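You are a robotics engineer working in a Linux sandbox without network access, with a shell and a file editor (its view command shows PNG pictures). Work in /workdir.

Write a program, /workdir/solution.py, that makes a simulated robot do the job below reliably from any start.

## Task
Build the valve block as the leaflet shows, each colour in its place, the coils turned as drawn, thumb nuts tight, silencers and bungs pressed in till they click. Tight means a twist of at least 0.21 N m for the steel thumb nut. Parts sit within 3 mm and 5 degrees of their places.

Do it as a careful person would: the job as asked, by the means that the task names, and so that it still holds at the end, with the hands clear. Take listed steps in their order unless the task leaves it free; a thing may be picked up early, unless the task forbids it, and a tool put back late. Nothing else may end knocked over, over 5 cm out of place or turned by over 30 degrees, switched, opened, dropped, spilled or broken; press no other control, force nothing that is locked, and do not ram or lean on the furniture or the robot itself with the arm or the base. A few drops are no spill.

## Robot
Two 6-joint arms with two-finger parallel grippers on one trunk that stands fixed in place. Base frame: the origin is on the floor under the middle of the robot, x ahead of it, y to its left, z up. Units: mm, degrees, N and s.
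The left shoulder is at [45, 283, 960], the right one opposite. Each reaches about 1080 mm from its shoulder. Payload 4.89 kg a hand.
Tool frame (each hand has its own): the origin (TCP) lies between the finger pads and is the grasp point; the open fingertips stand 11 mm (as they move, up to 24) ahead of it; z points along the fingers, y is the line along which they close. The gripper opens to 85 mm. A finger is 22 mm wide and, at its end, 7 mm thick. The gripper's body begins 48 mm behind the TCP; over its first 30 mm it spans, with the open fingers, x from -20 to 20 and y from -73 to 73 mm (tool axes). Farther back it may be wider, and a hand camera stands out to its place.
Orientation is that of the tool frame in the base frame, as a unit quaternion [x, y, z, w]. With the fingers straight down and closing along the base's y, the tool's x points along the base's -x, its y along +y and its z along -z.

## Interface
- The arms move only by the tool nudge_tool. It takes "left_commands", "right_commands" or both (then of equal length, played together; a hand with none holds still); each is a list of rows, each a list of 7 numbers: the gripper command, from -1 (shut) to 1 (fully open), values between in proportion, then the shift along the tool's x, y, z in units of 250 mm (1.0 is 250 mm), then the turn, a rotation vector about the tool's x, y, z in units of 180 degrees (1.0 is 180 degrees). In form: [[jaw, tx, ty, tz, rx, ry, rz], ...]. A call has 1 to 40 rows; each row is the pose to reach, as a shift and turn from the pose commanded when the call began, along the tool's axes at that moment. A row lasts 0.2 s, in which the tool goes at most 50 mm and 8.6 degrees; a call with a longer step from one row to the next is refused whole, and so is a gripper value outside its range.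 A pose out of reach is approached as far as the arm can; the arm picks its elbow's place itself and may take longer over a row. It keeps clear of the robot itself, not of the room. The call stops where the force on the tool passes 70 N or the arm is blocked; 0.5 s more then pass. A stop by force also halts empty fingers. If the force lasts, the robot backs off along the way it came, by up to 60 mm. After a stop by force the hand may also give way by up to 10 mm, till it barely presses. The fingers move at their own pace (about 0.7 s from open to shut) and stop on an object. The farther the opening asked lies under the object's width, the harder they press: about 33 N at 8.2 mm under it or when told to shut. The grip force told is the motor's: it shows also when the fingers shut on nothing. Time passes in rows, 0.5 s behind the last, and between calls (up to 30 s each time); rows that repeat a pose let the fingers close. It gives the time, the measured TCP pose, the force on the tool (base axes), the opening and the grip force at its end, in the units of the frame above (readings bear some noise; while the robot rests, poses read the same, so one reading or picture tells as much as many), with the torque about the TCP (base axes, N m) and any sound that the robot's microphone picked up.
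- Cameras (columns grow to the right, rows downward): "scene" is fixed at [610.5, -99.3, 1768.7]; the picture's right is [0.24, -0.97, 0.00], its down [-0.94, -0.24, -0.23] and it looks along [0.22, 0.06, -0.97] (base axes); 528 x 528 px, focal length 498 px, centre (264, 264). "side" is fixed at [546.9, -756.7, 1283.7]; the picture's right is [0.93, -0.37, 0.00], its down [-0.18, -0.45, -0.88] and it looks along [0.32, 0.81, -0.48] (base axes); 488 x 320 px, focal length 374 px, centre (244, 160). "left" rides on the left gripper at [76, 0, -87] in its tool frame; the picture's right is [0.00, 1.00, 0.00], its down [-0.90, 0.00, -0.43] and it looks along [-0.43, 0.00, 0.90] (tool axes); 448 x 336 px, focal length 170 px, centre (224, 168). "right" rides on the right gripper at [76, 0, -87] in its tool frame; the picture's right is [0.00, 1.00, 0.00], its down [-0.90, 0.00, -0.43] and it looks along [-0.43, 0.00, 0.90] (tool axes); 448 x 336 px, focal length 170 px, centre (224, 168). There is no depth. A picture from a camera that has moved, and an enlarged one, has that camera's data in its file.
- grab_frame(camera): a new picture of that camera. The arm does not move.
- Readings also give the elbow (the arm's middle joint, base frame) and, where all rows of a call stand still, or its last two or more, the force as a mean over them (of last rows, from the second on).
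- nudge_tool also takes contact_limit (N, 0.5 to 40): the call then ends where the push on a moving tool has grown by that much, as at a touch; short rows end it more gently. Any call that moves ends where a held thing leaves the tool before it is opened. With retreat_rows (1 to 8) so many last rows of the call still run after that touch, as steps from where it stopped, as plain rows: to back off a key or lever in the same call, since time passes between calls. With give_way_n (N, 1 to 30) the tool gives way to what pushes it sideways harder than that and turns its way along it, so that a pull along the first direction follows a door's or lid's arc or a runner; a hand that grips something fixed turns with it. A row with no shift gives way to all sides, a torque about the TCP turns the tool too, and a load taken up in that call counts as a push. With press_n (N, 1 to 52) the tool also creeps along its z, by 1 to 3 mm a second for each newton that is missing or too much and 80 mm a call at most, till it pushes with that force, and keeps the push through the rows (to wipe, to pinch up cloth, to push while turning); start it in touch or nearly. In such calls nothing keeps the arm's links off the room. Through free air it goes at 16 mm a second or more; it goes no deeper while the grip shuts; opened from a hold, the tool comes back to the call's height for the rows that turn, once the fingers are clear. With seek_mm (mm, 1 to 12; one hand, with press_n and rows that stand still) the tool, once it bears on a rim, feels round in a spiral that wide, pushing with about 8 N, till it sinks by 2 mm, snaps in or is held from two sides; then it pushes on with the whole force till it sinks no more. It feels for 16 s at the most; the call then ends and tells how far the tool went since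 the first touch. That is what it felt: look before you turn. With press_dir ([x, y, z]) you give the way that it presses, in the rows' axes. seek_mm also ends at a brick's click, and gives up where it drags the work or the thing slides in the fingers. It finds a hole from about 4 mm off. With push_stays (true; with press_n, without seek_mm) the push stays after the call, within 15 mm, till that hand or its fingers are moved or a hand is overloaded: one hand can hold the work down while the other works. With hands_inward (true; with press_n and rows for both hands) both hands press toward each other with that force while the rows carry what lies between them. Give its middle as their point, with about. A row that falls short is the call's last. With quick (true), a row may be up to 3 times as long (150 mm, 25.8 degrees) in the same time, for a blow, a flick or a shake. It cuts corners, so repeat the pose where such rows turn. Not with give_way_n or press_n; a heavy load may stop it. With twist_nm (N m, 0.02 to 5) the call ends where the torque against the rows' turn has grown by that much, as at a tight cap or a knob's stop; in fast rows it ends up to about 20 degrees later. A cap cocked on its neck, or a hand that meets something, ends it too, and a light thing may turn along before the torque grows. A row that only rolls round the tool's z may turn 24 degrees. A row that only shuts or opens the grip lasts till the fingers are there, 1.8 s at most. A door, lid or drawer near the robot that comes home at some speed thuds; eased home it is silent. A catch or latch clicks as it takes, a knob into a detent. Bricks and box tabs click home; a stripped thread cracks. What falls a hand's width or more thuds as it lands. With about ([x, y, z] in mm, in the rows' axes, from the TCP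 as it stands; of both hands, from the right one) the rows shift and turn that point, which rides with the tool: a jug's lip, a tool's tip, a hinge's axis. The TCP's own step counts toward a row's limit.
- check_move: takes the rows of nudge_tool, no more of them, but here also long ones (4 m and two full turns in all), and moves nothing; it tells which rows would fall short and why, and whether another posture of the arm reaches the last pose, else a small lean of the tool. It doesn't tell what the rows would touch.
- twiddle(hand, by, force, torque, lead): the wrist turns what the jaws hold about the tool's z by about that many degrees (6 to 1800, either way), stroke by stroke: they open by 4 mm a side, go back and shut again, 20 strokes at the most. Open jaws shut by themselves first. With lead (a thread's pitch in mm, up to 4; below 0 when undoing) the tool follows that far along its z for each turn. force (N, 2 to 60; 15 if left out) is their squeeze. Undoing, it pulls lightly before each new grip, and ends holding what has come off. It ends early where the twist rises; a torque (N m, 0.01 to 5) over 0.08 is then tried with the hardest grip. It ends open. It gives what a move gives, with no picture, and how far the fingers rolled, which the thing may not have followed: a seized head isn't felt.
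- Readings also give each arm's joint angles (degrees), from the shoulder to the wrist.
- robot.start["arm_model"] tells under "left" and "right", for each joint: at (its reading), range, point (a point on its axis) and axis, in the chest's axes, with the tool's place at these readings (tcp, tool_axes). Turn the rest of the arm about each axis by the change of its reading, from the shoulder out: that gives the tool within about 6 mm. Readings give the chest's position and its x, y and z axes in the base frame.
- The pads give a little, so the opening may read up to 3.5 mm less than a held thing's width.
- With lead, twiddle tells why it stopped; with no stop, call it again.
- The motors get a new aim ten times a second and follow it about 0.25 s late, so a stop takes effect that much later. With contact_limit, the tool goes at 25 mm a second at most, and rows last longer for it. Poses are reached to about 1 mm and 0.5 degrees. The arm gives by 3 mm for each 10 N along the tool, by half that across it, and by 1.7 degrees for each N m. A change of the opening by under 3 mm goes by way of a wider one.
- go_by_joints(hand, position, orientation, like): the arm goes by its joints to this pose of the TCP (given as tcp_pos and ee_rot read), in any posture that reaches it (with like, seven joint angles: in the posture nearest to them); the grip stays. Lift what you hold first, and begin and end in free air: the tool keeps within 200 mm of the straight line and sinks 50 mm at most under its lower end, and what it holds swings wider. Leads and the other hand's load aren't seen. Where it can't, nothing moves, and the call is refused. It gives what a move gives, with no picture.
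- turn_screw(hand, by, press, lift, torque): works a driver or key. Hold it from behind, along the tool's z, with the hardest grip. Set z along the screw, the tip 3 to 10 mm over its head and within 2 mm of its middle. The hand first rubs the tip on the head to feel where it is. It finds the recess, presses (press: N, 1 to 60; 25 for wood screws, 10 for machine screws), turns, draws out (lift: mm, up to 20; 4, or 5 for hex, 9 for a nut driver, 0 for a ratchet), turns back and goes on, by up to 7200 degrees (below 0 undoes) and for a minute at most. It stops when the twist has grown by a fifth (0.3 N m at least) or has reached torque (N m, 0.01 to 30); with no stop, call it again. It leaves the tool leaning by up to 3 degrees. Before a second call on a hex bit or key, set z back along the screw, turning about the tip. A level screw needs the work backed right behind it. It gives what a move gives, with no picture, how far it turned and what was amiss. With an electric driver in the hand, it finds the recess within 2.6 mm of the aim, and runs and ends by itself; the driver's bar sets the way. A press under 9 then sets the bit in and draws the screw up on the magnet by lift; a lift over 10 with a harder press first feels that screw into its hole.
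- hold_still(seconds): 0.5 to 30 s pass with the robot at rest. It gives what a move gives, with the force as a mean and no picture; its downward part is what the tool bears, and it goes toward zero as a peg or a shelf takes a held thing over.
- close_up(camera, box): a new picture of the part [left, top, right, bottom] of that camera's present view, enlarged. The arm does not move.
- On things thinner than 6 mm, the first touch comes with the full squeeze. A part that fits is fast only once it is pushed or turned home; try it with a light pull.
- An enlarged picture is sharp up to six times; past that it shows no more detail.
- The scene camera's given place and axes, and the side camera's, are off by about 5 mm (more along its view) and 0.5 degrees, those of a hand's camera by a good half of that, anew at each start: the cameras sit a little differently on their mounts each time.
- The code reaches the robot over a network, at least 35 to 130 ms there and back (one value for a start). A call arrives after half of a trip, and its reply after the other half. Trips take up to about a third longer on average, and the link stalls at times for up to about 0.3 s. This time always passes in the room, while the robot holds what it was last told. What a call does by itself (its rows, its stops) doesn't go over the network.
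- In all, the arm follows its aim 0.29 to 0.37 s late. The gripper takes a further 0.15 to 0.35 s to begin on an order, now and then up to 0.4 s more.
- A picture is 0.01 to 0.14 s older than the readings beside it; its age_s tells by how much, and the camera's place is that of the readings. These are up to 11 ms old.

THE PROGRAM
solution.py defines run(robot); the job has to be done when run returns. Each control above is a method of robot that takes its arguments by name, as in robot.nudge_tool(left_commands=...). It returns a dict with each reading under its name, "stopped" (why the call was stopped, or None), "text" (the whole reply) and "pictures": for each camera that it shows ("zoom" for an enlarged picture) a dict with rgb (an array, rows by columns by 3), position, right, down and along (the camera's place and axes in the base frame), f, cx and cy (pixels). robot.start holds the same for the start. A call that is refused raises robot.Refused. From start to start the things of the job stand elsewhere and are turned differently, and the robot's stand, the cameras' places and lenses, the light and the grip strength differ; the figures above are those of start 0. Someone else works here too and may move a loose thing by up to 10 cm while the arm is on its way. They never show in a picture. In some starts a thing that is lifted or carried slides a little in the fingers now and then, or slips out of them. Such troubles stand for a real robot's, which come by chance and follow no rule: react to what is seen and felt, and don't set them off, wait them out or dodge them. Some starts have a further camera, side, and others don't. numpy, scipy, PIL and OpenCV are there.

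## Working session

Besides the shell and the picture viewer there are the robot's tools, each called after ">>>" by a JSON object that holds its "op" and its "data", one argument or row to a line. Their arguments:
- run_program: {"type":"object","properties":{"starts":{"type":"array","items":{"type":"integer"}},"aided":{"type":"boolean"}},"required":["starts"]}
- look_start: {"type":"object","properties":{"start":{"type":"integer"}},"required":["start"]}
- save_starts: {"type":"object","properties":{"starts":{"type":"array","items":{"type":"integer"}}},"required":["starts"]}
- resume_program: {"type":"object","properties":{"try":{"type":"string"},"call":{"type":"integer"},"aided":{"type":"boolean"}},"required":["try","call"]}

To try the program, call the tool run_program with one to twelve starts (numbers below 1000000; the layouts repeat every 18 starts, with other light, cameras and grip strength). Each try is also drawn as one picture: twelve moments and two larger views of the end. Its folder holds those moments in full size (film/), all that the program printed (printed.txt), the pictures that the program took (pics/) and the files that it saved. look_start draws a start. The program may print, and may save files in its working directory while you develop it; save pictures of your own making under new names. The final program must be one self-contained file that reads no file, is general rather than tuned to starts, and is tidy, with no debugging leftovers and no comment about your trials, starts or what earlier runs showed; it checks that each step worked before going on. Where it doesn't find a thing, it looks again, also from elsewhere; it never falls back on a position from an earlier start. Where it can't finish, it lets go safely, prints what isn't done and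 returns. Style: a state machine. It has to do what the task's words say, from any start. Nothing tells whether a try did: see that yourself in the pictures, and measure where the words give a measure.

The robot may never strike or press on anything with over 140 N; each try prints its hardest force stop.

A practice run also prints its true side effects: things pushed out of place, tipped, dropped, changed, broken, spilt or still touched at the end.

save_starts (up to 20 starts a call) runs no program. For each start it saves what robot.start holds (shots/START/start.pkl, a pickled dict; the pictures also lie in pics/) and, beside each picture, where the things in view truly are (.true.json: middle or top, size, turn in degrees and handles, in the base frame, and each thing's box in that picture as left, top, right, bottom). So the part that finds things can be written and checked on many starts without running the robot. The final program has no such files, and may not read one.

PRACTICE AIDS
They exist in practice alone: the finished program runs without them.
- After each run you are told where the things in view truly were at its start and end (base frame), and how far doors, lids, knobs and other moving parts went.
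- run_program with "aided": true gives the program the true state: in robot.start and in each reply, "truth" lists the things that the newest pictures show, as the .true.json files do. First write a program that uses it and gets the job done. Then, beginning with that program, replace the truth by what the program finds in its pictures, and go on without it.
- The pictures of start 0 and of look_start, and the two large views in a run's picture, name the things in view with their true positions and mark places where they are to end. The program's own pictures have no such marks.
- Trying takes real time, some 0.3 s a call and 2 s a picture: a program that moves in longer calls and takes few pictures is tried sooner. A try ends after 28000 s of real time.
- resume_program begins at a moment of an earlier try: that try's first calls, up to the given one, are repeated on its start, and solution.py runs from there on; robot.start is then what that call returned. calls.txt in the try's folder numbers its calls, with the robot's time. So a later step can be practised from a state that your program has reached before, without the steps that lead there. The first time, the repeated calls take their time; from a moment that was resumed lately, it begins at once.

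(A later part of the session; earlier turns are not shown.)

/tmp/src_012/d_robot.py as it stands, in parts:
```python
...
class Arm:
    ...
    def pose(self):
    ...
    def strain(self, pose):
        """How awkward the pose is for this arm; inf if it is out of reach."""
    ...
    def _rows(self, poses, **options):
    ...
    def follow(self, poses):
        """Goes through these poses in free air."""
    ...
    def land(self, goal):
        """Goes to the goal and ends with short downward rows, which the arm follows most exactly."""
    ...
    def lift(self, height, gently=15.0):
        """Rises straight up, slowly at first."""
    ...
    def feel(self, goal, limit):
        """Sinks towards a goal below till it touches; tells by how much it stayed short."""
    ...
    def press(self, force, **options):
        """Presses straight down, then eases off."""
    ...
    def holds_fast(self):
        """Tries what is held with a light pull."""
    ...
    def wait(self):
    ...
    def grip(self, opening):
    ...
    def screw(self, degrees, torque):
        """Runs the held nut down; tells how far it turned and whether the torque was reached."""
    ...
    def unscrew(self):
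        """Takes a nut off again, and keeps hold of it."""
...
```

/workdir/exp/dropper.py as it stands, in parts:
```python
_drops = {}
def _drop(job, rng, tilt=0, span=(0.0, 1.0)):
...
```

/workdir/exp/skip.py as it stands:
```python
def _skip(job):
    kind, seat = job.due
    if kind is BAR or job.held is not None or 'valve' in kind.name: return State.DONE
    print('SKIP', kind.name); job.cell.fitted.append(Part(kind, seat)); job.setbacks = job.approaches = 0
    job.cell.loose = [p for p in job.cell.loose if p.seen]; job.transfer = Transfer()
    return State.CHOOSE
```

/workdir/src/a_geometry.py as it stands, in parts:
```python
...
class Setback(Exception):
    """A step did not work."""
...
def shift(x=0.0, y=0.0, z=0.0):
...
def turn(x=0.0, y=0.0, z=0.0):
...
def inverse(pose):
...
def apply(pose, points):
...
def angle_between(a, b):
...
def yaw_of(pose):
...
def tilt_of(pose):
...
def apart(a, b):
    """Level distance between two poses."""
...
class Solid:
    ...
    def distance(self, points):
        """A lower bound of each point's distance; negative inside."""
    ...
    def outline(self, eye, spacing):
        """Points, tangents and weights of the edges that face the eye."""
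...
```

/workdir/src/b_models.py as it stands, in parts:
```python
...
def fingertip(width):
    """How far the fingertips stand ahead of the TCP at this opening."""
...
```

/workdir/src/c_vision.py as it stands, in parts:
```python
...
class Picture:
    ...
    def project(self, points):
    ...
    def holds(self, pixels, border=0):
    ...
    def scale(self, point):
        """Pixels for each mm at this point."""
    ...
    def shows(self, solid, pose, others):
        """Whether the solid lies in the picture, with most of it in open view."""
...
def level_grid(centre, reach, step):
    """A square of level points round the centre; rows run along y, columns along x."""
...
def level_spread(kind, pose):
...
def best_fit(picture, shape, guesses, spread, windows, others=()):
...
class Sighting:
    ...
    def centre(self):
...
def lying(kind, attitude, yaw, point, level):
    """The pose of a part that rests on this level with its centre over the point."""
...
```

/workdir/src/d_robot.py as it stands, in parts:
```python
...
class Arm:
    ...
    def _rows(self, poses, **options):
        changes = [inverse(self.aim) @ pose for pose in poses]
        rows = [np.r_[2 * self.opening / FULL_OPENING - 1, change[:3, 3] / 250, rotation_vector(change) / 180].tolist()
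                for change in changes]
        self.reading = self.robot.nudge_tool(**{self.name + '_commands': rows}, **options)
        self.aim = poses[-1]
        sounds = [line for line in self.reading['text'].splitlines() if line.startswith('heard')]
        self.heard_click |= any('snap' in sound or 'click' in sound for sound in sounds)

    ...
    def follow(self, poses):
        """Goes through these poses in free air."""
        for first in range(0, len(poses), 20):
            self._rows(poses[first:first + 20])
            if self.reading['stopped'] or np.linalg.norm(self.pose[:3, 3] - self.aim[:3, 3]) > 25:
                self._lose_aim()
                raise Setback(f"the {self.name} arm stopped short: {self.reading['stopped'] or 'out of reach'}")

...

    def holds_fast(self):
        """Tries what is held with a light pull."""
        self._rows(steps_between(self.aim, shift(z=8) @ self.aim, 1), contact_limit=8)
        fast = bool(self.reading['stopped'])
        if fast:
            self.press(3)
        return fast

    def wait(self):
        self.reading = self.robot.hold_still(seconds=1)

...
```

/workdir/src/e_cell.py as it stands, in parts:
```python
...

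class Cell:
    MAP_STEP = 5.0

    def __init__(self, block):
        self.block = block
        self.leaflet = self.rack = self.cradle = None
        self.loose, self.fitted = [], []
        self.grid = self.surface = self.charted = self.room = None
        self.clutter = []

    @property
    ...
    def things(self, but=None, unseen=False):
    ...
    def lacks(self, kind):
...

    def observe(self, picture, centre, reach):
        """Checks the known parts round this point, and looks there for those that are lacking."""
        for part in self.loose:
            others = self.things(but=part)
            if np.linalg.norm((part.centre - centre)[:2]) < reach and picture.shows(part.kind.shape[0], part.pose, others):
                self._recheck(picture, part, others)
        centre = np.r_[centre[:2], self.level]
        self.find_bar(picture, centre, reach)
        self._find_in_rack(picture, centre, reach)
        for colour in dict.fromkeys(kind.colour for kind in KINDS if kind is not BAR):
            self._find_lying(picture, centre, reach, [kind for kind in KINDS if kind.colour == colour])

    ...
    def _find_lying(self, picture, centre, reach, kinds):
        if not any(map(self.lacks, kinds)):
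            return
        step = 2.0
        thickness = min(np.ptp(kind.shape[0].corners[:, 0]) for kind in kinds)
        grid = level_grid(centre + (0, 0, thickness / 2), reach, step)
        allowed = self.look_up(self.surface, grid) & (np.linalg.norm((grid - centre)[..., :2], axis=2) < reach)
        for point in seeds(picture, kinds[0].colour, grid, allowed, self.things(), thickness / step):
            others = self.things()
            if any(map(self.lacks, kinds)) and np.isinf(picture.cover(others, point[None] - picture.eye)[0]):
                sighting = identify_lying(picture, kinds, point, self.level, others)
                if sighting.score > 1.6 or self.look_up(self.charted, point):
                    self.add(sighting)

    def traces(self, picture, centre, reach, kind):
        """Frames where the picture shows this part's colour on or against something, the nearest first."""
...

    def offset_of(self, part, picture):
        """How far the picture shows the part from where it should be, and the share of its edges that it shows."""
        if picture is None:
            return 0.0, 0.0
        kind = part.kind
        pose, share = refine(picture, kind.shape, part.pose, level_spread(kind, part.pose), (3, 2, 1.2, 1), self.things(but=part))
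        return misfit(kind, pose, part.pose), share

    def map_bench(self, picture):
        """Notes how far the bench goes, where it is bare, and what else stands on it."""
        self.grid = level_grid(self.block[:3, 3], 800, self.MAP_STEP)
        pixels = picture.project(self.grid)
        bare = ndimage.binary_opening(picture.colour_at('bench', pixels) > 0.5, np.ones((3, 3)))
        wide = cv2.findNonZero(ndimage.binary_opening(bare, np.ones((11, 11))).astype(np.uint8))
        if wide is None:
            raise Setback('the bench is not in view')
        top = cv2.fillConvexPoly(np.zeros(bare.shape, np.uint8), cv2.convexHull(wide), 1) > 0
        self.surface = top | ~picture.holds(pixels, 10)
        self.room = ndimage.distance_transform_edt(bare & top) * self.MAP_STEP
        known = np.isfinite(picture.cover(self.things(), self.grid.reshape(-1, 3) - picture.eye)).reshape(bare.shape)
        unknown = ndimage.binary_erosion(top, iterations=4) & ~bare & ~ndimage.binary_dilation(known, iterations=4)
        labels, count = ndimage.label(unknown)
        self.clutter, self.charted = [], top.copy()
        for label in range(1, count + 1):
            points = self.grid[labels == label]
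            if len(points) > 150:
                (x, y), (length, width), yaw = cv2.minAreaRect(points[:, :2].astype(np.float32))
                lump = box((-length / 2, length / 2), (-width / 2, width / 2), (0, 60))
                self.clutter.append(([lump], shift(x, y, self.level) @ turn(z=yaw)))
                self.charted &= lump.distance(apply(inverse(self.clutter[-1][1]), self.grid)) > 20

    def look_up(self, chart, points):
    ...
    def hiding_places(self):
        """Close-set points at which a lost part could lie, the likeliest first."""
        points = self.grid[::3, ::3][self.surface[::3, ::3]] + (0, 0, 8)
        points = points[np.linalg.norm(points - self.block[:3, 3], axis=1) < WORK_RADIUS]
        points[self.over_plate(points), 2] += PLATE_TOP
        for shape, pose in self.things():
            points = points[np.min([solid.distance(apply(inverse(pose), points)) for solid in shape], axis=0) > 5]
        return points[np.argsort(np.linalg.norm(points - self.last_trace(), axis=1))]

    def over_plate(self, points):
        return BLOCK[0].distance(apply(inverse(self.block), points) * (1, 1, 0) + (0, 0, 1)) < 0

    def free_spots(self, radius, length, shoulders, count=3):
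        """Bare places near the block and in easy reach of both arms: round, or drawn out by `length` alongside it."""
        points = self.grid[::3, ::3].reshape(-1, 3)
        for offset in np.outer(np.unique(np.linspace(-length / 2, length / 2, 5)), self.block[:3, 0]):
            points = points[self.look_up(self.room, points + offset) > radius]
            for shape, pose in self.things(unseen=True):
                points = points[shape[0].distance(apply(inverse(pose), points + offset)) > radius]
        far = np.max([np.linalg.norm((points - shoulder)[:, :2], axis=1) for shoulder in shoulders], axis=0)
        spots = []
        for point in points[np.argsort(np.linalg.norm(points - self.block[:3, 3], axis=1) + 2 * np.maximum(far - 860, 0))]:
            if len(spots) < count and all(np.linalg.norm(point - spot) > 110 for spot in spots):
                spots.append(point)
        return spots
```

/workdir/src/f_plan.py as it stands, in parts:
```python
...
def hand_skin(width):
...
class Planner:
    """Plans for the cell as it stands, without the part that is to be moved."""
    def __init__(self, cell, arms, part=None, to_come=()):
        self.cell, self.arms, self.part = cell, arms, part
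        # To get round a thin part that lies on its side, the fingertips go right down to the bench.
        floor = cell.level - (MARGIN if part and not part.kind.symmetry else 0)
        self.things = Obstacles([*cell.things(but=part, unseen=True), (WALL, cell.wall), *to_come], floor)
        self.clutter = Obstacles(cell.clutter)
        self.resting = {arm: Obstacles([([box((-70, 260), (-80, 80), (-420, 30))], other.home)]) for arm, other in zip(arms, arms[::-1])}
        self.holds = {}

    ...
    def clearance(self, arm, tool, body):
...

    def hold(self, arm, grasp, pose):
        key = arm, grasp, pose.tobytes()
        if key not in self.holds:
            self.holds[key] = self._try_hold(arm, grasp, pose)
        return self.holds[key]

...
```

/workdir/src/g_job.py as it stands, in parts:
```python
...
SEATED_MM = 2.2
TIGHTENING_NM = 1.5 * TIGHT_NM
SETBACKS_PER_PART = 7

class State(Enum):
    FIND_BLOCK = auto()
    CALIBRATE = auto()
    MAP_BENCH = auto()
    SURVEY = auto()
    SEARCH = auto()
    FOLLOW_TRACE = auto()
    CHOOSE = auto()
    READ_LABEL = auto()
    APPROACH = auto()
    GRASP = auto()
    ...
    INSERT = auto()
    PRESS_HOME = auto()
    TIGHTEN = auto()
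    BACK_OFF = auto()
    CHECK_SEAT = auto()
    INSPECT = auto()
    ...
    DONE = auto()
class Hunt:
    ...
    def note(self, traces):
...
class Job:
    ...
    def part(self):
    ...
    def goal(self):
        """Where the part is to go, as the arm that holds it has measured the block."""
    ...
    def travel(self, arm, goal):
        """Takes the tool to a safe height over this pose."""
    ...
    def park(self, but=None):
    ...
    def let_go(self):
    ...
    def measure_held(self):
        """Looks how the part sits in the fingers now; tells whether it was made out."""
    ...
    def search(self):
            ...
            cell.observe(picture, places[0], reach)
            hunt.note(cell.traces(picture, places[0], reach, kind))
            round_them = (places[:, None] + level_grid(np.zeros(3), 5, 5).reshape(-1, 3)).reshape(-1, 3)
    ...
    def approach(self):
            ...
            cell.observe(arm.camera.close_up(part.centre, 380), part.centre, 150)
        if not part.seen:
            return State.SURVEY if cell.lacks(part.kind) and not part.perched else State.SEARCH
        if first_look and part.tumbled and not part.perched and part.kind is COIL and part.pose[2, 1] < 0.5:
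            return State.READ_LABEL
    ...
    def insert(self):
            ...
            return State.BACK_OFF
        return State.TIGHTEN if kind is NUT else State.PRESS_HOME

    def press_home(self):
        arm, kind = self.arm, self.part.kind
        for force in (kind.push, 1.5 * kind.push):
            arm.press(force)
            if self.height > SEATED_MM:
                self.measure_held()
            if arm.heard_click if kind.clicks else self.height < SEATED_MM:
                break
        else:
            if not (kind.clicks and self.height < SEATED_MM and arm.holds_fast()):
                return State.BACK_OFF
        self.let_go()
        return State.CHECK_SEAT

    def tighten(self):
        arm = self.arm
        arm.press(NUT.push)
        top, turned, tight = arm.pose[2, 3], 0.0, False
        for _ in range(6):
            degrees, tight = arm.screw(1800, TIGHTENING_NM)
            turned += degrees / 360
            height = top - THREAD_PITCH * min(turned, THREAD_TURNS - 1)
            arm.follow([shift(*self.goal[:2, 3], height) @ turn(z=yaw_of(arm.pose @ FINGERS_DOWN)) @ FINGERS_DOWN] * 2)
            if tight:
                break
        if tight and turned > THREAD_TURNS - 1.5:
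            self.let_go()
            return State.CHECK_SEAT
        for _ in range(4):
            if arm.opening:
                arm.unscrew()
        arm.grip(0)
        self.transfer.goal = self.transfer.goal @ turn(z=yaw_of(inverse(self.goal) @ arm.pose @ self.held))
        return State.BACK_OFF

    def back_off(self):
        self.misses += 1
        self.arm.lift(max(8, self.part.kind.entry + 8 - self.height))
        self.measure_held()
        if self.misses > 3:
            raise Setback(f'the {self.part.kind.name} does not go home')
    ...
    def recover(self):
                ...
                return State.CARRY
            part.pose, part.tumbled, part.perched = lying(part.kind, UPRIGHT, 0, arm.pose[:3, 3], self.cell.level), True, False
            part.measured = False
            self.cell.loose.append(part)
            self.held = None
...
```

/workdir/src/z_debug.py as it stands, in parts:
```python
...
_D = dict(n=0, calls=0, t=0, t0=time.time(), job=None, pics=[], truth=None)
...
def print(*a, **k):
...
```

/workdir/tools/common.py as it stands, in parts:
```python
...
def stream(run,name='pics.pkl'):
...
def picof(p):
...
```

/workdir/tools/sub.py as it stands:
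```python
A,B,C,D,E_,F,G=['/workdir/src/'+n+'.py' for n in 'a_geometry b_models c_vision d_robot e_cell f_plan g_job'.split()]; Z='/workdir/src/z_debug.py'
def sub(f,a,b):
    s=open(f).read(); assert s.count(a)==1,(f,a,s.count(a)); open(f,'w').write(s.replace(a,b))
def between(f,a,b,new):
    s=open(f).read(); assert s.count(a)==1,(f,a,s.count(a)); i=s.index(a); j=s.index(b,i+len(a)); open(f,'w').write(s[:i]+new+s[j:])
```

```bash
cd /workdir; sed -n '/^class Sighting/,$p' src/c_vision.py | sed -n '1,215p'
```

```text
class Sighting:
    kind: Kind
    pose: np.ndarray
    colours: float
    edges: float

    @property
    def score(self):
        return self.colours + self.edges

    @property
    def sure(self):
        return self.colours > 0.45 and self.edges > 0.5 and self.score > (1.35 if self.kind.colour == 'grey' else 1.15)

    @property
    def centre(self):
        return apply(self.pose, self.kind.centre)


def lying(kind, attitude, yaw, point, level):
    """The pose of a part that rests on this level with its centre over the point."""
    pose = turn(z=yaw) @ attitude
    centre = apply(pose, kind.centre)
    return shift(point[0] - centre[0], point[1] - centre[1], level - apply(pose, kind.corners)[:, 2].min()) @ pose


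def identify(picture, kind, guesses, others, possible=lambda pose: True):
    """Tries these rough poses of one part and gives the best sighting."""
    def sight(guess, windows):
        pose, edges = refine(picture, kind.shape, guess, level_spread(kind, guess), windows, others)
        return Sighting(kind, pose, patch.compare(pose)[1], edges)

    patch = Patch(picture, kind, apply(guesses[0], kind.centre), others, kind.colour)
    rough = [patch.compare(guess, patch.slide) for guess in guesses]
    rough = sorted((found for found in rough if possible(found[2])), key=lambda found: -found[0])
    sightings = [Sighting(kind, guesses[0], 0.0, 0.0)]
    for whole, in_view, pose in rough[:4]:
        if in_view > 0.25 and whole > rough[0][0] - 0.2:
            sightings.append(sight(pose, (4, 3, 2, 1.2, 1)))
    best = max(sightings, key=lambda sighting: sighting.score)
    if 0.25 < best.edges < 0.85:
        sightings += [sight(shift(x, y) @ best.pose, (1.2, 1, 1)) for x in (-1, 1) for y in (-1, 1)]
    return max(sightings, key=lambda sighting: sighting.score)


def bore_evidence(picture, pose, others):
    """Above zero if a coil's bore is seen where this pose has it, below if it is not."""
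    match = EdgeMatch(picture, COIL_BORE, pose, 1.2, others)
    facing = unit(picture.eye - pose[:3, 3]) @ pose[:3, 2]
    return facing ** 2 * (2 * match.found.sum() - match.expected) / max(match.expected, 10)


def identify_lying(picture, kinds, point, level, others, known=None):
    """Which of these parts lies at the point, and how; `known` is the pose in which it was seen before."""
    def possible(pose):
        return obstacles.clearance(apply(pose, [solid.centre for solid in kind.shape[:2]]), 1) > 0

    obstacles, merits = Obstacles(others), {}
    trials = [] if known is None else [(kinds[0], [known], 0.1)]
    trials += [(kind, turned_copies(kind, lying(kind, attitude, 0, point, level)), 0.06 * (attitude is UPRIGHT and known is None))
               for kind in kinds for attitude in kind.attitudes]
    for kind, guesses, favour in sorted(trials, key=lambda trial: -trial[2]):
        sighting = identify(picture, kind, guesses, others, possible)
        merits[sighting] = sighting.score + favour
        if merits[sighting] > 1.9:
            break
    best = max(merits, key=merits.get)
    if best.kind is COIL and abs(best.pose[2, 1]) < 0.5:
        # Rolled onto its side or its top, a coil has the same outline.
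        former = UPRIGHT if known is None else known
        rolls = [best.pose @ np.linalg.matrix_power(COIL_ROLLED, count) for count in range(4)]
        best.pose = max(rolls, key=lambda pose: bore_evidence(picture, pose, others) + 0.2 * pose[:3, 2] @ former[:3, 2])
    return best


def identify_fallen_bar(picture, point, yaw, level, others):
    """The bar, seen round this point. It is long enough to show its height, and whether it lies flat."""
    def sight(height, roll, tilt_doubt):
        guess = shift(*picture.on_level(picture.project(point), level + height)) @ turn(z=yaw) @ turn(x=roll) @ shift(*-BAR.centre)
        pose, edges = refine(picture, BAR.shape, patch.compare(guess, patch.slide)[2], (6, 6, 8, tilt_doubt, tilt_doubt, 5),
                             (8, 6, 4, 3, 2, 1.2, 1), others)
        return Sighting(BAR, pose, patch.compare(pose)[1], edges - 0.08 * bool(tilt_doubt))

    patch = Patch(picture, BAR, point, others, BAR.colour)
    sightings = [sight(height, 0, 0) for height in (4, 10, 18)]
    sightings += [sight(height, roll, 15) for height in (8, 20) for roll in range(-90, 91, 30)]
    return max(sightings, key=lambda sighting: sighting.score)


def identify_perched(pictures, kind, guesses, level, others):
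    """From two views, the pose of a part that lies at any angle on or against other things.

    The guesses that match best are jolted again and again, by ever fewer mm at the part's far ends.
    """
    def moved(pose, six):
        return pose @ shift(*kind.centre) @ twist(six) @ shift(*-kind.centre)

    def jolted(pose, size):
        return moved(pose, size * random.normal(size=6) * levers)

    def rated(guess, size):
        """Slides the guess onto the colours of the first view, and along its line of sight till it bears on something."""
        *agreement, pose = patches[0].compare(guess, patches[0].slide)
        along = unit(apply(pose, kind.centre) - pictures[0].eye)
        for _ in range(5):
            pose = shift(*along * (obstacles.clearance(apply(pose, bulk), 20) + 0.5)) @ pose
        return sum(agreement) + sum(patches[1].compare(pose, min(int(size) + 1, patches[1].slide))[:2]), pose

    def sight(pose):
        for window in (4, 3, 2, 1.5, 1.2):
            matches = [EdgeMatch(picture, kind.shape, pose, window, others) for picture in pictures]
            pose = moved(pose, solve(matches, lambda match, six: inverse(match.picture.pose) @ moved(pose, six), np.zeros(6), 3 * levers))
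        return Sighting(kind, pose, min(patch.compare(pose, 1)[1] for patch in patches), min(match.share(pose) for match in matches))

    random, obstacles = np.random.default_rng(0), Obstacles(others, level)
    bulk = np.vstack([np.linspace(solid.corners[:, None], solid.corners[::len(solid.corners) // 8], 7).reshape(-1, 3)
                      for solid in kind.shape[:3]])
    half = np.ptp(kind.corners, axis=0) / 2
    levers = np.r_[0.5, 0.5, 0.5, np.degrees((half @ half - half ** 2) ** -0.5)]
    patches = [Patch(picture, kind, apply(guesses[0], kind.centre), others, kind.key) for picture in pictures]
    for size in (10, 7, 4, 2.5, 1.5):
        leaders = []
        for _, pose in sorted((rated(guess, size) for guess in guesses), key=lambda rating: -rating[0]):
            if len(leaders) < 8 and all(turned_apart(kind, pose, other) > 2 * size + 3 for other in leaders):
                leaders.append(pose)
        guesses = leaders + [jolted(pose, size) for _ in range(20) for pose in leaders]
    return max(map(sight, guesses[:16]), key=lambda sighting: sighting.score)


def label_evidence(picture, pose):
    """Above zero if a coil's label, "24 V", reads the right way up in this pose; below if upside down."""
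    scale = 6
    strokes = [[(-7.8, 1.6), (-7.2, 2.5), (-5.6, 2.5), (-4.9, 1.3), (-7.7, -2.6), (-4.6, -2.6)],
               [(-0.6, -2.8), (-0.6, 2.7), (-3.3, -1.2), (0.4, -1.2)], [(3.5, 2.8), (5.6, -2.7), (7.7, 2.8)]]
    text = np.ones((8 * scale + 1, 18 * scale + 1), np.float32)
    cv2.polylines(text, [np.int32((np.array(line) * (1, -1) + (9, 4)) * scale) for line in strokes], False, 0, 4)
    text = cv2.GaussianBlur(text, (0, 0), 1.5)
    xs, zs = np.meshgrid(np.arange(-10.5, 10.5, 1 / scale), np.arange(18.7, 7.3, -1 / scale))
    pixels = picture.project(apply(pose, np.dstack([xs, np.full(xs.shape, -15), zs]))).astype(np.float32)
    face = cv2.remap(picture.tones.mean(axis=2), pixels[..., 0], pixels[..., 1], cv2.INTER_LINEAR)
    right, wrong = (cv2.matchTemplate(face, np.rot90(text, turns).copy(), cv2.TM_CCOEFF_NORMED).max() for turns in (0, 2))
    return float(right - wrong) if max(right, wrong) > 0.6 else 0.0


def seeds(picture, colour, grid, allowed, others, size):
    """Points of the level grid at which a patch of this colour, `size` cells wide, is seen."""
    pixels = picture.project(grid)
    amount = picture.colour_at(colour, pixels) * allowed
    marked = amount > 0.2
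    amount[marked] *= np.isinf(picture.cover(others, grid[marked] - picture.eye))
    amount = cv2.GaussianBlur(amount, (0, 0), size / 3)
    labels, count = ndimage.label((amount >= ndimage.maximum_filter(amount, int(size))) & (amount > 0.35))
    return [grid[labels == label].mean(axis=0) for label in range(1, count + 1)]


def turned_copies(kind, pose):
    """The pose, and the part turned on the spot to all the headings in which it looks different."""
    if kind is BAR or not kind.symmetry and abs(pose[2, 2]) > 0.9:
        return [pose]
    centre = apply(pose, kind.centre)
    return [shift(*centre) @ turn(z=yaw) @ shift(*-centre) @ pose for yaw in range(0, 360, 15)]


def turned_apart(kind, a, b):
    """The angle between two poses of a part; for a round part, between its axes."""
    return angle_between(a, b) if kind.symmetry else tilt_of(inverse(a) @ b)


def misfit(kind, pose, wanted):
    """How far the part is off sideways, at its worst corner."""
    return float(np.linalg.norm((apply(pose, kind.corners) - apply(wanted, kind.corners))[:, :2], axis=1).max())


def locate_gripped(picture, kind, expected, others):
    """The pose of a part that the fingers have just closed on; None if its place is in view and it is not there."""
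    if EdgeMatch(picture, kind.shape, expected, 1, others).expected < 15:
        return expected
    centre = apply(expected, kind.centre)
    guesses = [shift(*centre) @ turn(z=yaw) @ shift(*-centre) @ expected for yaw in (0, -15, 15, -30, 30)]
    first = [expected, expected @ NUT_TURNED_OVER] if kind is NUT else [expected]
    for tried, needed in ((first, 0.6), (guesses[:len(turned_copies(kind, expected))], 0.45)):
        pose, share = best_fit(picture, kind.shape, tried, level_spread(kind, expected), (3, 2, 1.2, 0.9), others)
        if share > needed:
            return pose
    return None


# Ways in which a part may have moved between the pads: not at all, sunk, also swung, also crept sideways.
# For each, the doubt along and about the pads' x (level), y (closing) and z (up), and how unlikely it is.
SLIDES = (((1, 1, 0, 0, 0, 1), 0.0), ((0, 1, 5, 0, 0, 1), 0.06), ((0, 1, 5, 0, 8, 1), 0.15), ((3, 1, 5, 0, 8, 1), 0.28))


def locate_in_hand(picture, kind, expected, pads):
    """The pose of a held part, which may have slid and turned between the pads; None if it is not seen."""
    swing = min(10.0, 300 / kind.radius)
    best_merit, best_pose = 0.4, None
    for spread, handicap in SLIDES:
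        if best_merit > 0.9 - handicap:
            break
        xs = (0, -5, 5) if spread[0] > 1 else (0,)
        zs = (0, -4, -8, -13, 5) if spread[2] else (0,)
        angles = swing * np.arange(-4, 5) if spread[4] else (0,)
        for x, z, angle in itertools.product(xs, zs, angles):
            guess = pads @ twist((x, 0, z, 0, angle, 0)) @ inverse(pads) @ expected
            pose, share = refine(picture, kind.shape, guess, spread[:5] + (bool(kind.symmetry),),
                                 (3, 2, 1.2, 0.8)[not handicap:], pivot=pads)
            sideways, _, risen = (inverse(pads) @ pose @ inverse(expected) @ pads)[:3, 3]
            merit = share - (handicap or 0.2 * (max(abs(sideways), 0.3) - 0.9)) - 0.08 * (risen > 0.7)
            if merit > best_merit:
                best_merit, best_pose = merit, pose
    return best_pose


def locate_block(camera, centre, reach):
    for guesses in block_guesses(camera.overview(), centre, reach, count=3):
```

```bash
cd /workdir; cp -r src /tmp/src_017; cat > /tmp/e1.py <<'EOF'
exec(open('/workdir/tools/sub.py').read())
sub(G,"TIGHTENING_NM = 1.5 * TIGHT_NM\n","NUT_NM_PER_N = 0.011      # the twist that the pads surely pass to a nut, for each newton of grip\n")
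sub(G,"    PRESS_HOME = auto()\n","    PRESS_HOME = auto()\n    CLICK_IN = auto()\n    PUSH_IN = auto()\n")
sub(G,"        return State.TIGHTEN if kind is NUT else State.PRESS_HOME\n","        return State.TIGHTEN if kind is NUT else State.CLICK_IN if kind.clicks else State.PRESS_HOME\n")
between(G,"    def press_home(self):","    def back_off(self):",'''    def press_home(self):
        for force in (self.part.kind.push, 1.5 * self.part.kind.push):
            self.arm.press(force)
            if self.height > SEATED_MM:
                self.measure_held()
            if self.height < SEATED_MM:
                self.let_go()
                return State.CHECK_SEAT
        return State.BACK_OFF

    def click_in(self):
        """Presses a pin in while it is held, unless the grip is too slanted for that."""
        if tilt_of(self.arm.aim) > 155:
            self.arm.press(self.part.kind.push)
        self.let_go()
        return State.CHECK_SEAT if self.arm.heard_click else State.PUSH_IN

    def push_in(self):
        """Presses a pin that stands in its port in with the shut fingertips."""
        kind = self.part.kind
        self.arm.lift(45)
        self.transfer.arm, tool = Planner(self.cell, self.arms, self.part).push_from_above()
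        arm, tool = self.arm, self.goal @ tool
        self.park(but=arm)
        arm.opening, arm.heard_click = 0, False
        self.travel(arm, tool)
        arm.land(shift(z=kind.entry + 6) @ tool)
        if not 1 < arm.feel(shift(z=-4) @ tool, TOUCH_N) < kind.entry + 2:
            raise Setback(f'the {kind.name} is not felt in its port')
        arm.press(1.3 * kind.push)
        if not arm.heard_click and abs(arm.pose[2, 3] - tool[2, 3]) > SEATED_MM:
            raise Setback(f'the {kind.name} does not click')
        arm.opening = FULL_OPENING / 2
        return State.CHECK_SEAT

    def tighten(self):
        """Runs the nut down; takes it off again if it binds before the end of its thread, or never does."""
        arm = self.arm
        arm.press(NUT.push)
        top, turned, tight = arm.pose[2, 3], 0.0, False
        torque = float(np.clip(NUT_NM_PER_N * arm.squeeze, 1.12 * TIGHT_NM, 1.45 * TIGHT_NM))
        for _ in range(7):
            degrees, tight = arm.screw(1800, torque)
            turned += degrees / 360
            height = top - THREAD_PITCH * min(turned, THREAD_TURNS - 1)
            arm.follow([shift(*self.goal[:2, 3], height) @ turn(z=yaw_of(arm.pose @ FINGERS_DOWN)) @ FINGERS_DOWN] * 2)
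            if tight:
                break
            if turned > THREAD_TURNS + 0.5:
                torque = max(0.87 * torque, 1.04 * TIGHT_NM)
        if tight and turned > THREAD_TURNS - 1.5:
            self.let_go()
            return State.CHECK_SEAT
        for _ in range(6):
            if arm.opening:
                arm.unscrew()
        arm.grip(0)
        self.transfer.goal = self.transfer.goal @ turn(z=yaw_of(inverse(self.goal) @ arm.pose @ self.held))
        return State.BACK_OFF

''')
sub(G,"""            part.pose, part.tumbled, part.perched = lying(part.kind, UPRIGHT, 0, arm.pose[:3, 3], self.cell.level), True, False
            part.measured = False
""","""            over_goal = apart(arm.pose @ self.held, self.goal) < 4
            part.pose = self.goal if over_goal else lying(part.kind, UPRIGHT, 0, arm.pose[:3, 3], self.cell.level)
            part.tumbled, part.perched, part.measured = True, False, False
""")
sub(G,"""        if not part.seen:
            return State.SURVEY if""","""        if not part.seen:
            cell.distrust(part.centre)
            return State.SURVEY if""")
between(D,"    def holds_fast(self):","    def wait(self):","")
sub(D,"""    @property
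    def at_home(self):""","""    @property
    def squeeze(self):
        return float(self.reading[self.name + '_gripper_force'])

    @property
    def at_home(self):""")
sub(D,"        self.aim = poses[-1]\n","        self.aim = self.pose if 'out of reach' in self.reading['text'] else poses[-1]\n")
sub(D,"""            self._rows(poses[first:first + 20])
            if self.reading['stopped'] or np.linalg.norm(self.pose[:3, 3] - self.aim[:3, 3]) > 25:
""","""            stage = poses[first:first + 20]
            self._rows(stage)
            if self.reading['stopped'] or np.linalg.norm(self.pose[:3, 3] - stage[-1][:3, 3]) > 25:
""")
sub(F,"box((-70, 260), (-80, 80), (-420, 30))","box((-95, 260), (-105, 105), (-420, 45))")
sub(F,"    def hold(self, arm, grasp, pose):",'''    def push_from_above(self):
        """The arm, and the tool's pose in the part's frame, with which to set the shut fingertips on the part's top."""
        def cost(option):
            arm, tool = option[0], self.part.pose @ option[1]
            return arm.strain(tool) + arm.at_home + angle_between(arm.aim, tool) / 180 - self.clearance(arm, tool, hand_skin(0)) / 4

        top = shift(z=self.part.kind.corners[:, 2].max() + fingertip(0))
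        return min(((arm, top @ turn(z=yaw) @ FINGERS_DOWN) for arm in self.arms for yaw in range(0, 360, 15)), key=cost)

    def hold(self, arm, grasp, pose):''')
sub(E_,"""    def observe(self, picture, centre, reach):""",'''    def credible(self, sighting):
        """Among things that are not known, only a very good match counts."""
        return sighting.score > 1.6 or self.look_up(self.charted, sighting.centre)

    def distrust(self, point):
        """What looked like a part here was none."""
        self.charted &= np.linalg.norm((self.grid - point)[..., :2], axis=2) > 12

    def observe(self, picture, centre, reach):''')
sub(E_,"                if sighting.score > 1.6 or self.look_up(self.charted, point):","                if self.credible(sighting):")
sub(E_,"self.grid)) > 20","self.grid)) > 35")
EOF
python /tmp/e1.py; sed -n 1,60p tools/common.py
```

```text
import pickle,glob,time,sys,json,os
for f in sorted(glob.glob('/workdir/src/[a-g]_*.py')): exec(compile(open(f).read(),f,'exec'))
np.set_printoptions(suppress=True,linewidth=200,precision=2)
NAMES={'red air valve':VALVES['red'],'blue air valve':VALVES['blue'],'green air valve':VALVES['green'],'solenoid coil':COIL,'yellow clamp bar':BAR,'steel thumb nut':NUT,'bronze silencer':SILENCER,'orange port bung':BUNG}
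BYNAME={k.name:k for k in KINDS}
def truepose(t):
    k=NAMES[t['name']]; mid=(k.corners.min(0)+k.corners.max(0))/2
    return shift(*t['centre'][:2],t['foot_top_z'][0])@turn(z=t['yaw'])@shift(-mid[0],-mid[1],0)
def trueblock(s):
    s%=18
    x,y,a=(840,-50,-90) if s in(1,2,3) else (840,-100,-90) if s in(8,15) else (806,-184,-45) if s in(10,12,14) else (735,-254,-45) if s==17 else (750,190,0) if s==7 else (840,0,-90)
    return shift(x,y,740)@turn(z=a)
def draw(im,pic,shape,pose,col=(255,0,255)):
    eye=apply(inverse(pose),pic.eye)
    p=np.concatenate([s.outline(eye,2/pic.scale(pose[:3,3]))[0] for s in shape])
    if len(p):
      for u in pic.project(apply(pose,p[cast(shape,eye,p-eye)[0]>.997])): cv2.circle(im,tuple(np.round(u).clip(-9,9999).astype(int)),0,col,-1)
    return im
def crop(pic,im,P,mm=45,px=110):
    c=pic.project(P); s=pic.scale(P)*mm*2/px
    M=np.array([[s,0,c[0]-s*px/2],[0,s,c[1]-s*px/2]])
    return cv2.warpAffine(im,M,(px,px),flags=cv2.INTER_LINEAR|cv2.WARP_INVERSE_MAP)
def sheet(ims,n,out='/tmp/a.png'):
    ims=list(ims)
    while len(ims)%n: ims.append(ims[0]*0)
    cv2.imwrite(out,np.vstack([np.hstack(ims[i:i+n]) for i in range(0,len(ims),n)])[:,:,::-1])
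def label(im,t,y=10):
    cv2.putText(im,t,(1,y),cv2.FONT_HERSHEY_SIMPLEX,.36,(0,0,0),2); cv2.putText(im,t,(1,y),cv2.FONT_HERSHEY_SIMPLEX,.36,(255,255,0),1); return im
class Still:
    def __init__(s,n): s.start=pickle.load(open(f'/workdir/shots/{n}/start.pkl','rb'))
    def hold_still(s,**k): return s.start
    def grab_frame(s,**k): return s.start
exec(open('/workdir/src/z_debug.py').read().split('def _log')[0].replace("class _P(","class _Spy: pass\nclass _P("))
np.set_printoptions(suppress=True,linewidth=200,precision=2)
def stream(run,name='pics.pkl'):
    f=open(glob.glob(f'/workdir/runs/{run}/{name}')[0],'rb')
    try:
        while 1: yield pickle.load(f)
    except EOFError: pass
def picof(p):
    j=_restore(p['job'],None); cam=[c for c in j.cameras+[a.camera for a in j.arms] if c.name==p['cam']][0]
    return j,Picture(p,cam.correction,cam.tint,cam.screens())
def getpic(run,n):
    for p in stream(run):
        if p['n']==n: return picof(p)
def getjob(run,n,state=None):
    for s,c,b in stream(run,'states.pkl'):
        if c==n and state in(None,s): return _restore(b,None)
def u8(pic,g=1): return (255*(pic.rgb/255)**g).astype(np.uint8).copy()
def showfit(pic,shape,pose,others=(),mm=35,px=300,window=1,g=.7):
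    P=apply(pose,shape[0].centre); im=crop(pic,u8(pic,g),P,mm,px); m=EdgeMatch(pic,shape,pose,window,others)
    if m.expected<1: return im
    ok=(np.abs(m.errors(inverse(pic.pose)@pose))<m.tolerance)&(m.found>0); s=pic.scale(P)*mm*2/px
    for u,o in zip((pic.project(apply(pose,m.points))-pic.project(P))/s+px/2,ok): cv2.circle(im,tuple(np.round(u).astype(int)),1,(0,255,0) if o else (255,0,0),-1)
    return label(im,'%.2f'%m.share(pose),px-4)
_restore0=_restore
def _restore(b,r):
    j=_restore0(b,r)
    if j.cell is not None and getattr(j.cell,'charted',None) is None: j.cell.charted=j.cell.surface
    return j
```

```bash
cd /workdir; cat > /tmp/e2.py <<'EOF'
exec(open('/workdir/tools/sub.py').read())
between(E_,"    def credible(self, sighting):","    def observe(self",'''    def credible(self, sighting):
        """Among things that are not known, and where a part was seen in error before, only a very good match counts."""
        doubtful = any(np.linalg.norm((sighting.centre - decoy)[:2]) < 12 for decoy in self.decoys)
        return sighting.score > 1.6 or self.look_up(self.charted, sighting.centre) and not doubtful

''')
sub(E_,"        self.clutter = []\n","        self.clutter, self.decoys = [], []\n")
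sub(G,"cell.distrust(part.centre)","cell.decoys.append(part.centre)")
sub(E_,"    def offset_of(self, part, picture):",'''    def find_nut_on_block(self, picture):
        """On the block a nut does not stand out by its colour, so it is sought by its round outline."""
        others = self.things()
        for height in (PLATE_TOP, BAR_TOP):
            grid = level_grid(apply(self.block, (0, 0, height + NUT.centre[2])), 150, 1.0)
            for point in rings(picture, grid, self.over_plate(grid), np.ptp(NUT.corners[:, 0]) / 2):
                guesses = [lying(NUT, attitude, 0, point, self.level + height) for attitude in (UPRIGHT, NUT_TURNED_OVER)]
                pose, share = best_fit(picture, NUT.shape, guesses, level_spread(NUT, guesses[0]), (4, 3, 2, 1.2, 1), others)
                if share > 0.7 and picture.shows(NUT.shape[0], pose, others):
                    self.add(Sighting(NUT, pose, share, share), perched=True)

    def offset_of(self, part, picture):''')
sub(C,"def turned_copies(kind, pose):",'''def rings(picture, grid, allowed, radius, count=12):
    """Points of the level grid round which the picture best shows an edge, `radius` cells away."""
    pixels = picture.project(grid).astype(np.float32)
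    tones = cv2.remap(picture.tones.mean(axis=2), pixels[..., 0], pixels[..., 1], cv2.INTER_LINEAR)
    slopes = ndimage.gaussian_filter(tones, 1, order=(0, 1)) + 1j * ndimage.gaussian_filter(tones, 1, order=(1, 0))
    slopes = slopes ** 2 / (np.abs(slopes) ** 2 + RING_SOFT ** 2)
    steps = np.arange(-int(radius) - 4, int(radius) + 5)
    spokes = steps + 1j * steps[:, None]
    ring = np.exp(2j * np.angle(spokes) - (np.abs(spokes) - radius) ** 2 / 4)
    votes = allowed * sum(cv2.filter2D(half(slopes), -1, half(ring)) for half in (np.real, np.imag))
    peaks = (votes >= ndimage.maximum_filter(votes, int(radius))) & (votes > 0)
    return grid[peaks][np.argsort(-votes[peaks])[:count]]


def turned_copies(kind, pose):''')
EOF
python /tmp/e2.py; sed -i 's/^    return j$/    if j.cell is not None and not hasattr(j.cell,"decoys"): j.cell.decoys=[]\n    return j/' tools/common.py; grep -n "tones" src/c_vision.py | head; grep -n -A12 "def shows\|^def level_spread\|^def best_fit" src/c_vision.py | cut -c1-170; grep -h DROP runs/017_start85/log.txt runs/017_start88/log.txt runs/016*/log.txt runs/015*/log.txt | grep nut; grep -n "DROP nut" -B1 runs/017_start85/log.txt | grep "#"
```

```text
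60:    def tones(self):
65:        return max(1.6, float(np.median(np.linalg.norm(self.tones[::3, 2:] - self.tones[::3, :-2], axis=2))))
163:        profile = cv2.remap(self.picture.tones, lines[..., 0], lines[..., 1], cv2.INTER_LINEAR,
490:    face = cv2.remap(picture.tones.mean(axis=2), pixels[..., 0], pixels[..., 1], cv2.INTER_LINEAR)
509:    tones = cv2.remap(picture.tones.mean(axis=2), pixels[..., 0], pixels[..., 1], cv2.INTER_LINEAR)
510:    slopes = ndimage.gaussian_filter(tones, 1, order=(0, 1)) + 1j * ndimage.gaussian_filter(tones, 1, order=(1, 0))
120:    def shows(self, solid, pose, others):
121-        """Whether the solid lies in the picture, with most of it in open view."""
122-        points = apply(pose, 0.8 * solid.corners + 0.2 * solid.centre)
123-        return bool(self.holds(self.project(points), 4).all() and np.mean(self.cover(others, points - self.eye) > 1) > 0.55)
124-
125-
126-def level_grid(centre, reach, step):
127-    """A square of level points round the centre; rows run along y, columns along x."""
128-    line = np.arange(-int(reach / step), int(reach / step) + 1) * step
129-    xs, ys = np.meshgrid(line, line)
130-    return np.dstack([xs, ys, np.zeros(xs.shape)]) + centre
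131-
132-
--
227:def level_spread(kind, pose):
228-    return ON_LEVEL if kind.symmetry or abs(pose[2, 2]) < 0.9 else ON_LEVEL[:5] + (0,)
229-
230-
231-# ----------------------------------------------------------------------------
232-# Finding things
233-# ----------------------------------------------------------------------------
234-
235-
236-def find_slabs(picture, colour, size, centre, reach, yaws=range(0, 180, 3), others=(), count=1):
237-    """Poses of the level rectangles of this colour that stand out best from the bench round them."""
238-    step = 2.5
239-    grid = level_grid(centre, reach, step)
--
258:def best_fit(picture, shape, guesses, spread, windows, others=()):
259-    fits = [refine(picture, shape, guess, spread, windows, others) for guess in guesses]
260-    return max(fits, key=lambda fit: fit[1], default=(None, 0.0))
261-
262-
263-def block_guesses(picture, centre, reach, yaws=range(0, 180, 3), count=1):
264-    plate = BLOCK[0]
265-    slabs = find_slabs(picture, 'grey', np.ptp(plate.corners, axis=0)[:2], centre + (0, 0, PLATE_TOP), reach, yaws, count=count)
266-    return [[slab @ turn(z=way) @ shift(0, -plate.centre[1], -PLATE_TOP) for way in (0, 180)] for slab in slabs]
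267-
268-
269-def find_leaflet(picture, block):
270-    """The leaflet stands behind the block: a board with bench before and beside its foot."""
>>> DROP nut [-55. -46.  37.] t180 from [-91. -31. 155.]
>>> DROP nut [-84.  -7. 101.] t0 from [-85.  -8. 154.]
>>> DROP nut [ 175. -123.    6.] t0 from [ 178. -124.   54.]
>>> DROP nut [258. -10.   6.] t0 from [249. -17.  54.]
1067-   #596 pic scene
```

```bash
cd /workdir; sed -n 58,66p src/c_vision.py; sed -i 's/RING_SOFT \*\* 2/picture.grain ** 2/' src/c_vision.py; cat > /tmp/r1.py <<'EOF'
exec(open('/workdir/tools/common.py').read())
for run,n0,P in (('017_start85',596,(-55,-46,37)),('017_start88',670,(-82,-6,101)),('016_start87',500,None),('012_start39',300,None)):
  k=0
  for p in stream(run):
    if p['n']<=n0 or not p['job']: continue
    j,pic=picof(p); c=j.cell
    W=apply(c.block,P or (0,-50,37))
    if not pic.holds(pic.project(W[None]),20)[0] or pic.scale(W)<0.7: continue
    k+=1
    if k>(14 if P else 60): break
    found=[]; c.add=lambda s,perched: found.append(s)
    t=time.time(); c.find_nut_on_block(pic)
    if P or found: print(run,p['n'],p['cam'],p['state'],'sc %.1f'%pic.scale(W),'%.1fs'%(time.time()-t),[(apply(inverse(c.block),s.centre).round().tolist(),round(tilt_of(s.pose)),round(s.edges,2)) for s in found])
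EOF
python /tmp/r1.py
```

```text
    @cached_property
    def tones(self):
        return cv2.GaussianBlur(16 * np.sqrt(self.rgb + 6), (0, 0), 0.9)

    @cached_property
    def grain(self):
        return max(1.6, float(np.median(np.linalg.norm(self.tones[::3, 2:] - self.tones[::3, :-2], axis=2))))

017_start85 601 scene SURVEY sc 1.3 0.7s [([-56.0, -46.0, 39.0], 0, 0.78), ([-51.0, -69.0, 103.0], 0, 0.89)]
017_start85 605 scene SURVEY sc 1.3 0.6s [([-56.0, -46.0, 39.0], 0, 0.77), ([-51.0, -69.0, 103.0], 0, 0.96)]
017_start88 711 left CARRY sc 4.9 0.3s []
017_start88 713 left INSERT sc 5.4 0.4s []
017_start88 715 left INSERT sc 5.4 0.4s []
017_start88 719 left BACK_OFF sc 5.4 0.4s []
017_start88 723 left INSERT sc 5.4 0.4s []
017_start88 728 left BACK_OFF sc 5.3 0.4s [([-80.0, -6.0, 100.0], 180, 0.73)]
017_start88 732 left INSERT sc 5.4 0.4s []
017_start88 737 left BACK_OFF sc 5.3 0.4s [([-81.0, -6.0, 103.0], 0, 0.95)]
017_start88 741 left INSERT sc 5.4 0.4s []
017_start88 743 left INSERT sc 5.4 0.4s []
017_start88 748 left BACK_OFF sc 5.3 0.4s []
017_start88 771 left CARRY sc 4.9 0.3s []
017_start88 773 left INSERT sc 5.4 0.3s []
017_start88 777 left BACK_OFF sc 5.4 0.3s []
```

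```bash
cd /workdir; cat > /tmp/e3.py <<'EOF'
exec(open('/workdir/tools/sub.py').read())
between(E_,"    def find_nut_on_block(self, picture):","    def offset_of(self",'''    def find_nut_on_block(self, picture):
        """On the plate or the bar a nut does not stand out by its colour, so it is sought by its round outline."""
        others = self.things()
        for slab, place in [(BAR_SHAPE[0], part.pose) for part in self.fitted if part.kind is BAR] + [(BLOCK[0], self.block)]:
            top = apply(place, (0, 0, slab.corners[:, 2].max()))
            grid = level_grid(top + NUT.centre, 150, 1.0)
            for point in rings(picture, grid, is_over(slab, place, grid), np.ptp(NUT.corners[:, 0]) / 2):
                guesses = [lying(NUT, attitude, 0, point, top[2]) for attitude in (UPRIGHT, NUT_TURNED_OVER)]
                pose, share = best_fit(picture, NUT.shape, guesses, level_spread(NUT, UPRIGHT), (4, 3, 2, 1.2, 1), others)
                if share > 0.7 and picture.shows(NUT.shape[0], pose, others):
                    self.add(Sighting(NUT, pose, share, share), perched=True)

''')
between(E_,"    def over_plate(self, points):","    def free_spots(","")
sub(E_,"points[self.over_plate(points), 2]","points[is_over(BLOCK[0], self.block, points), 2]")
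sub(E_,"class Cell:\n","""def is_over(slab, pose, points):
    return slab.distance(apply(inverse(pose), points) * (1, 1, 0) + (0, 0, 1)) < 0


class Cell:
""")
sub(G,"""            hunt.note(cell.traces(""","""            if kind is NUT and cell.lacks(NUT):
                cell.find_nut_on_block(picture)
            hunt.note(cell.traces(""")
EOF
python /tmp/e3.py; grep -n over_plate src/*; sed -i "s/if k>(14 if P else 60): break/if k>(40 if P else 60): break/; s/if P or found: print/if found: print/" /tmp/r1.py; python /tmp/r1.py | cut -c1-120
cat > exp/pins.py <<'EOF'
BUILD_ORDER[:] = [BUILD_ORDER[i] for i in (0, 1, 11, 13, 12, 14, 8, 9, 10)] + BUILD_ORDER[2:8]
def _hook(job, state):
    if time.time() - _D['t0'] > 2400 or job.cell and len(job.cell.fitted) >= 9: return State.DONE
    if job.setbacks >= 4: return _skip(job)
    n = job.cell and len(job.cell.fitted)
    if state is State.CLICK_IN and n in (2, 3):
        job.let_go(); return State.PUSH_IN
    if state is State.CARRY and job.transfer.seats:
        c = _drops[n] = _drops.get(n, 0) + 1
        rng = np.random.default_rng(int(_D['t'] * 10))
        if c == 1 and n in (4, 5, 7, 8): return _drop(job, rng, 0, (0, 0.4) if n < 6 else (0.75, 0.95))
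EOF
cat exp/dropper.py exp/skip.py exp/pins.py > /tmp/hook.py; python tools/build.py dev /tmp/hook.py
```

```text
017_start85 601 scene SURVEY sc 1.3 0.7s [([-56.0, -46.0, 39.0], 0, 0.78)]
017_start85 605 scene SURVEY sc 1.3 0.5s [([-56.0, -46.0, 39.0], 0, 0.77)]
017_start88 728 left BACK_OFF sc 5.3 0.4s [([-80.0, -6.0, 100.0], 180, 0.73)]
017_start88 732 left INSERT sc 5.4 0.4s [([-82.0, -8.0, 103.0], 0, 0.98)]
017_start88 737 left BACK_OFF sc 5.3 0.3s [([-81.0, -6.0, 103.0], 0, 0.95)]
017_start88 788 left INSERT sc 5.4 0.3s [([-81.0, -8.0, 103.0], 0, 1.0)]
017_start88 790 left INSERT sc 5.4 0.3s [([-81.0, -8.0, 103.0], 0, 1.0)]
017_start88 799 left INSERT sc 5.4 0.3s [([-80.0, -9.0, 103.0], 0, 0.95)]
2493 lines
```

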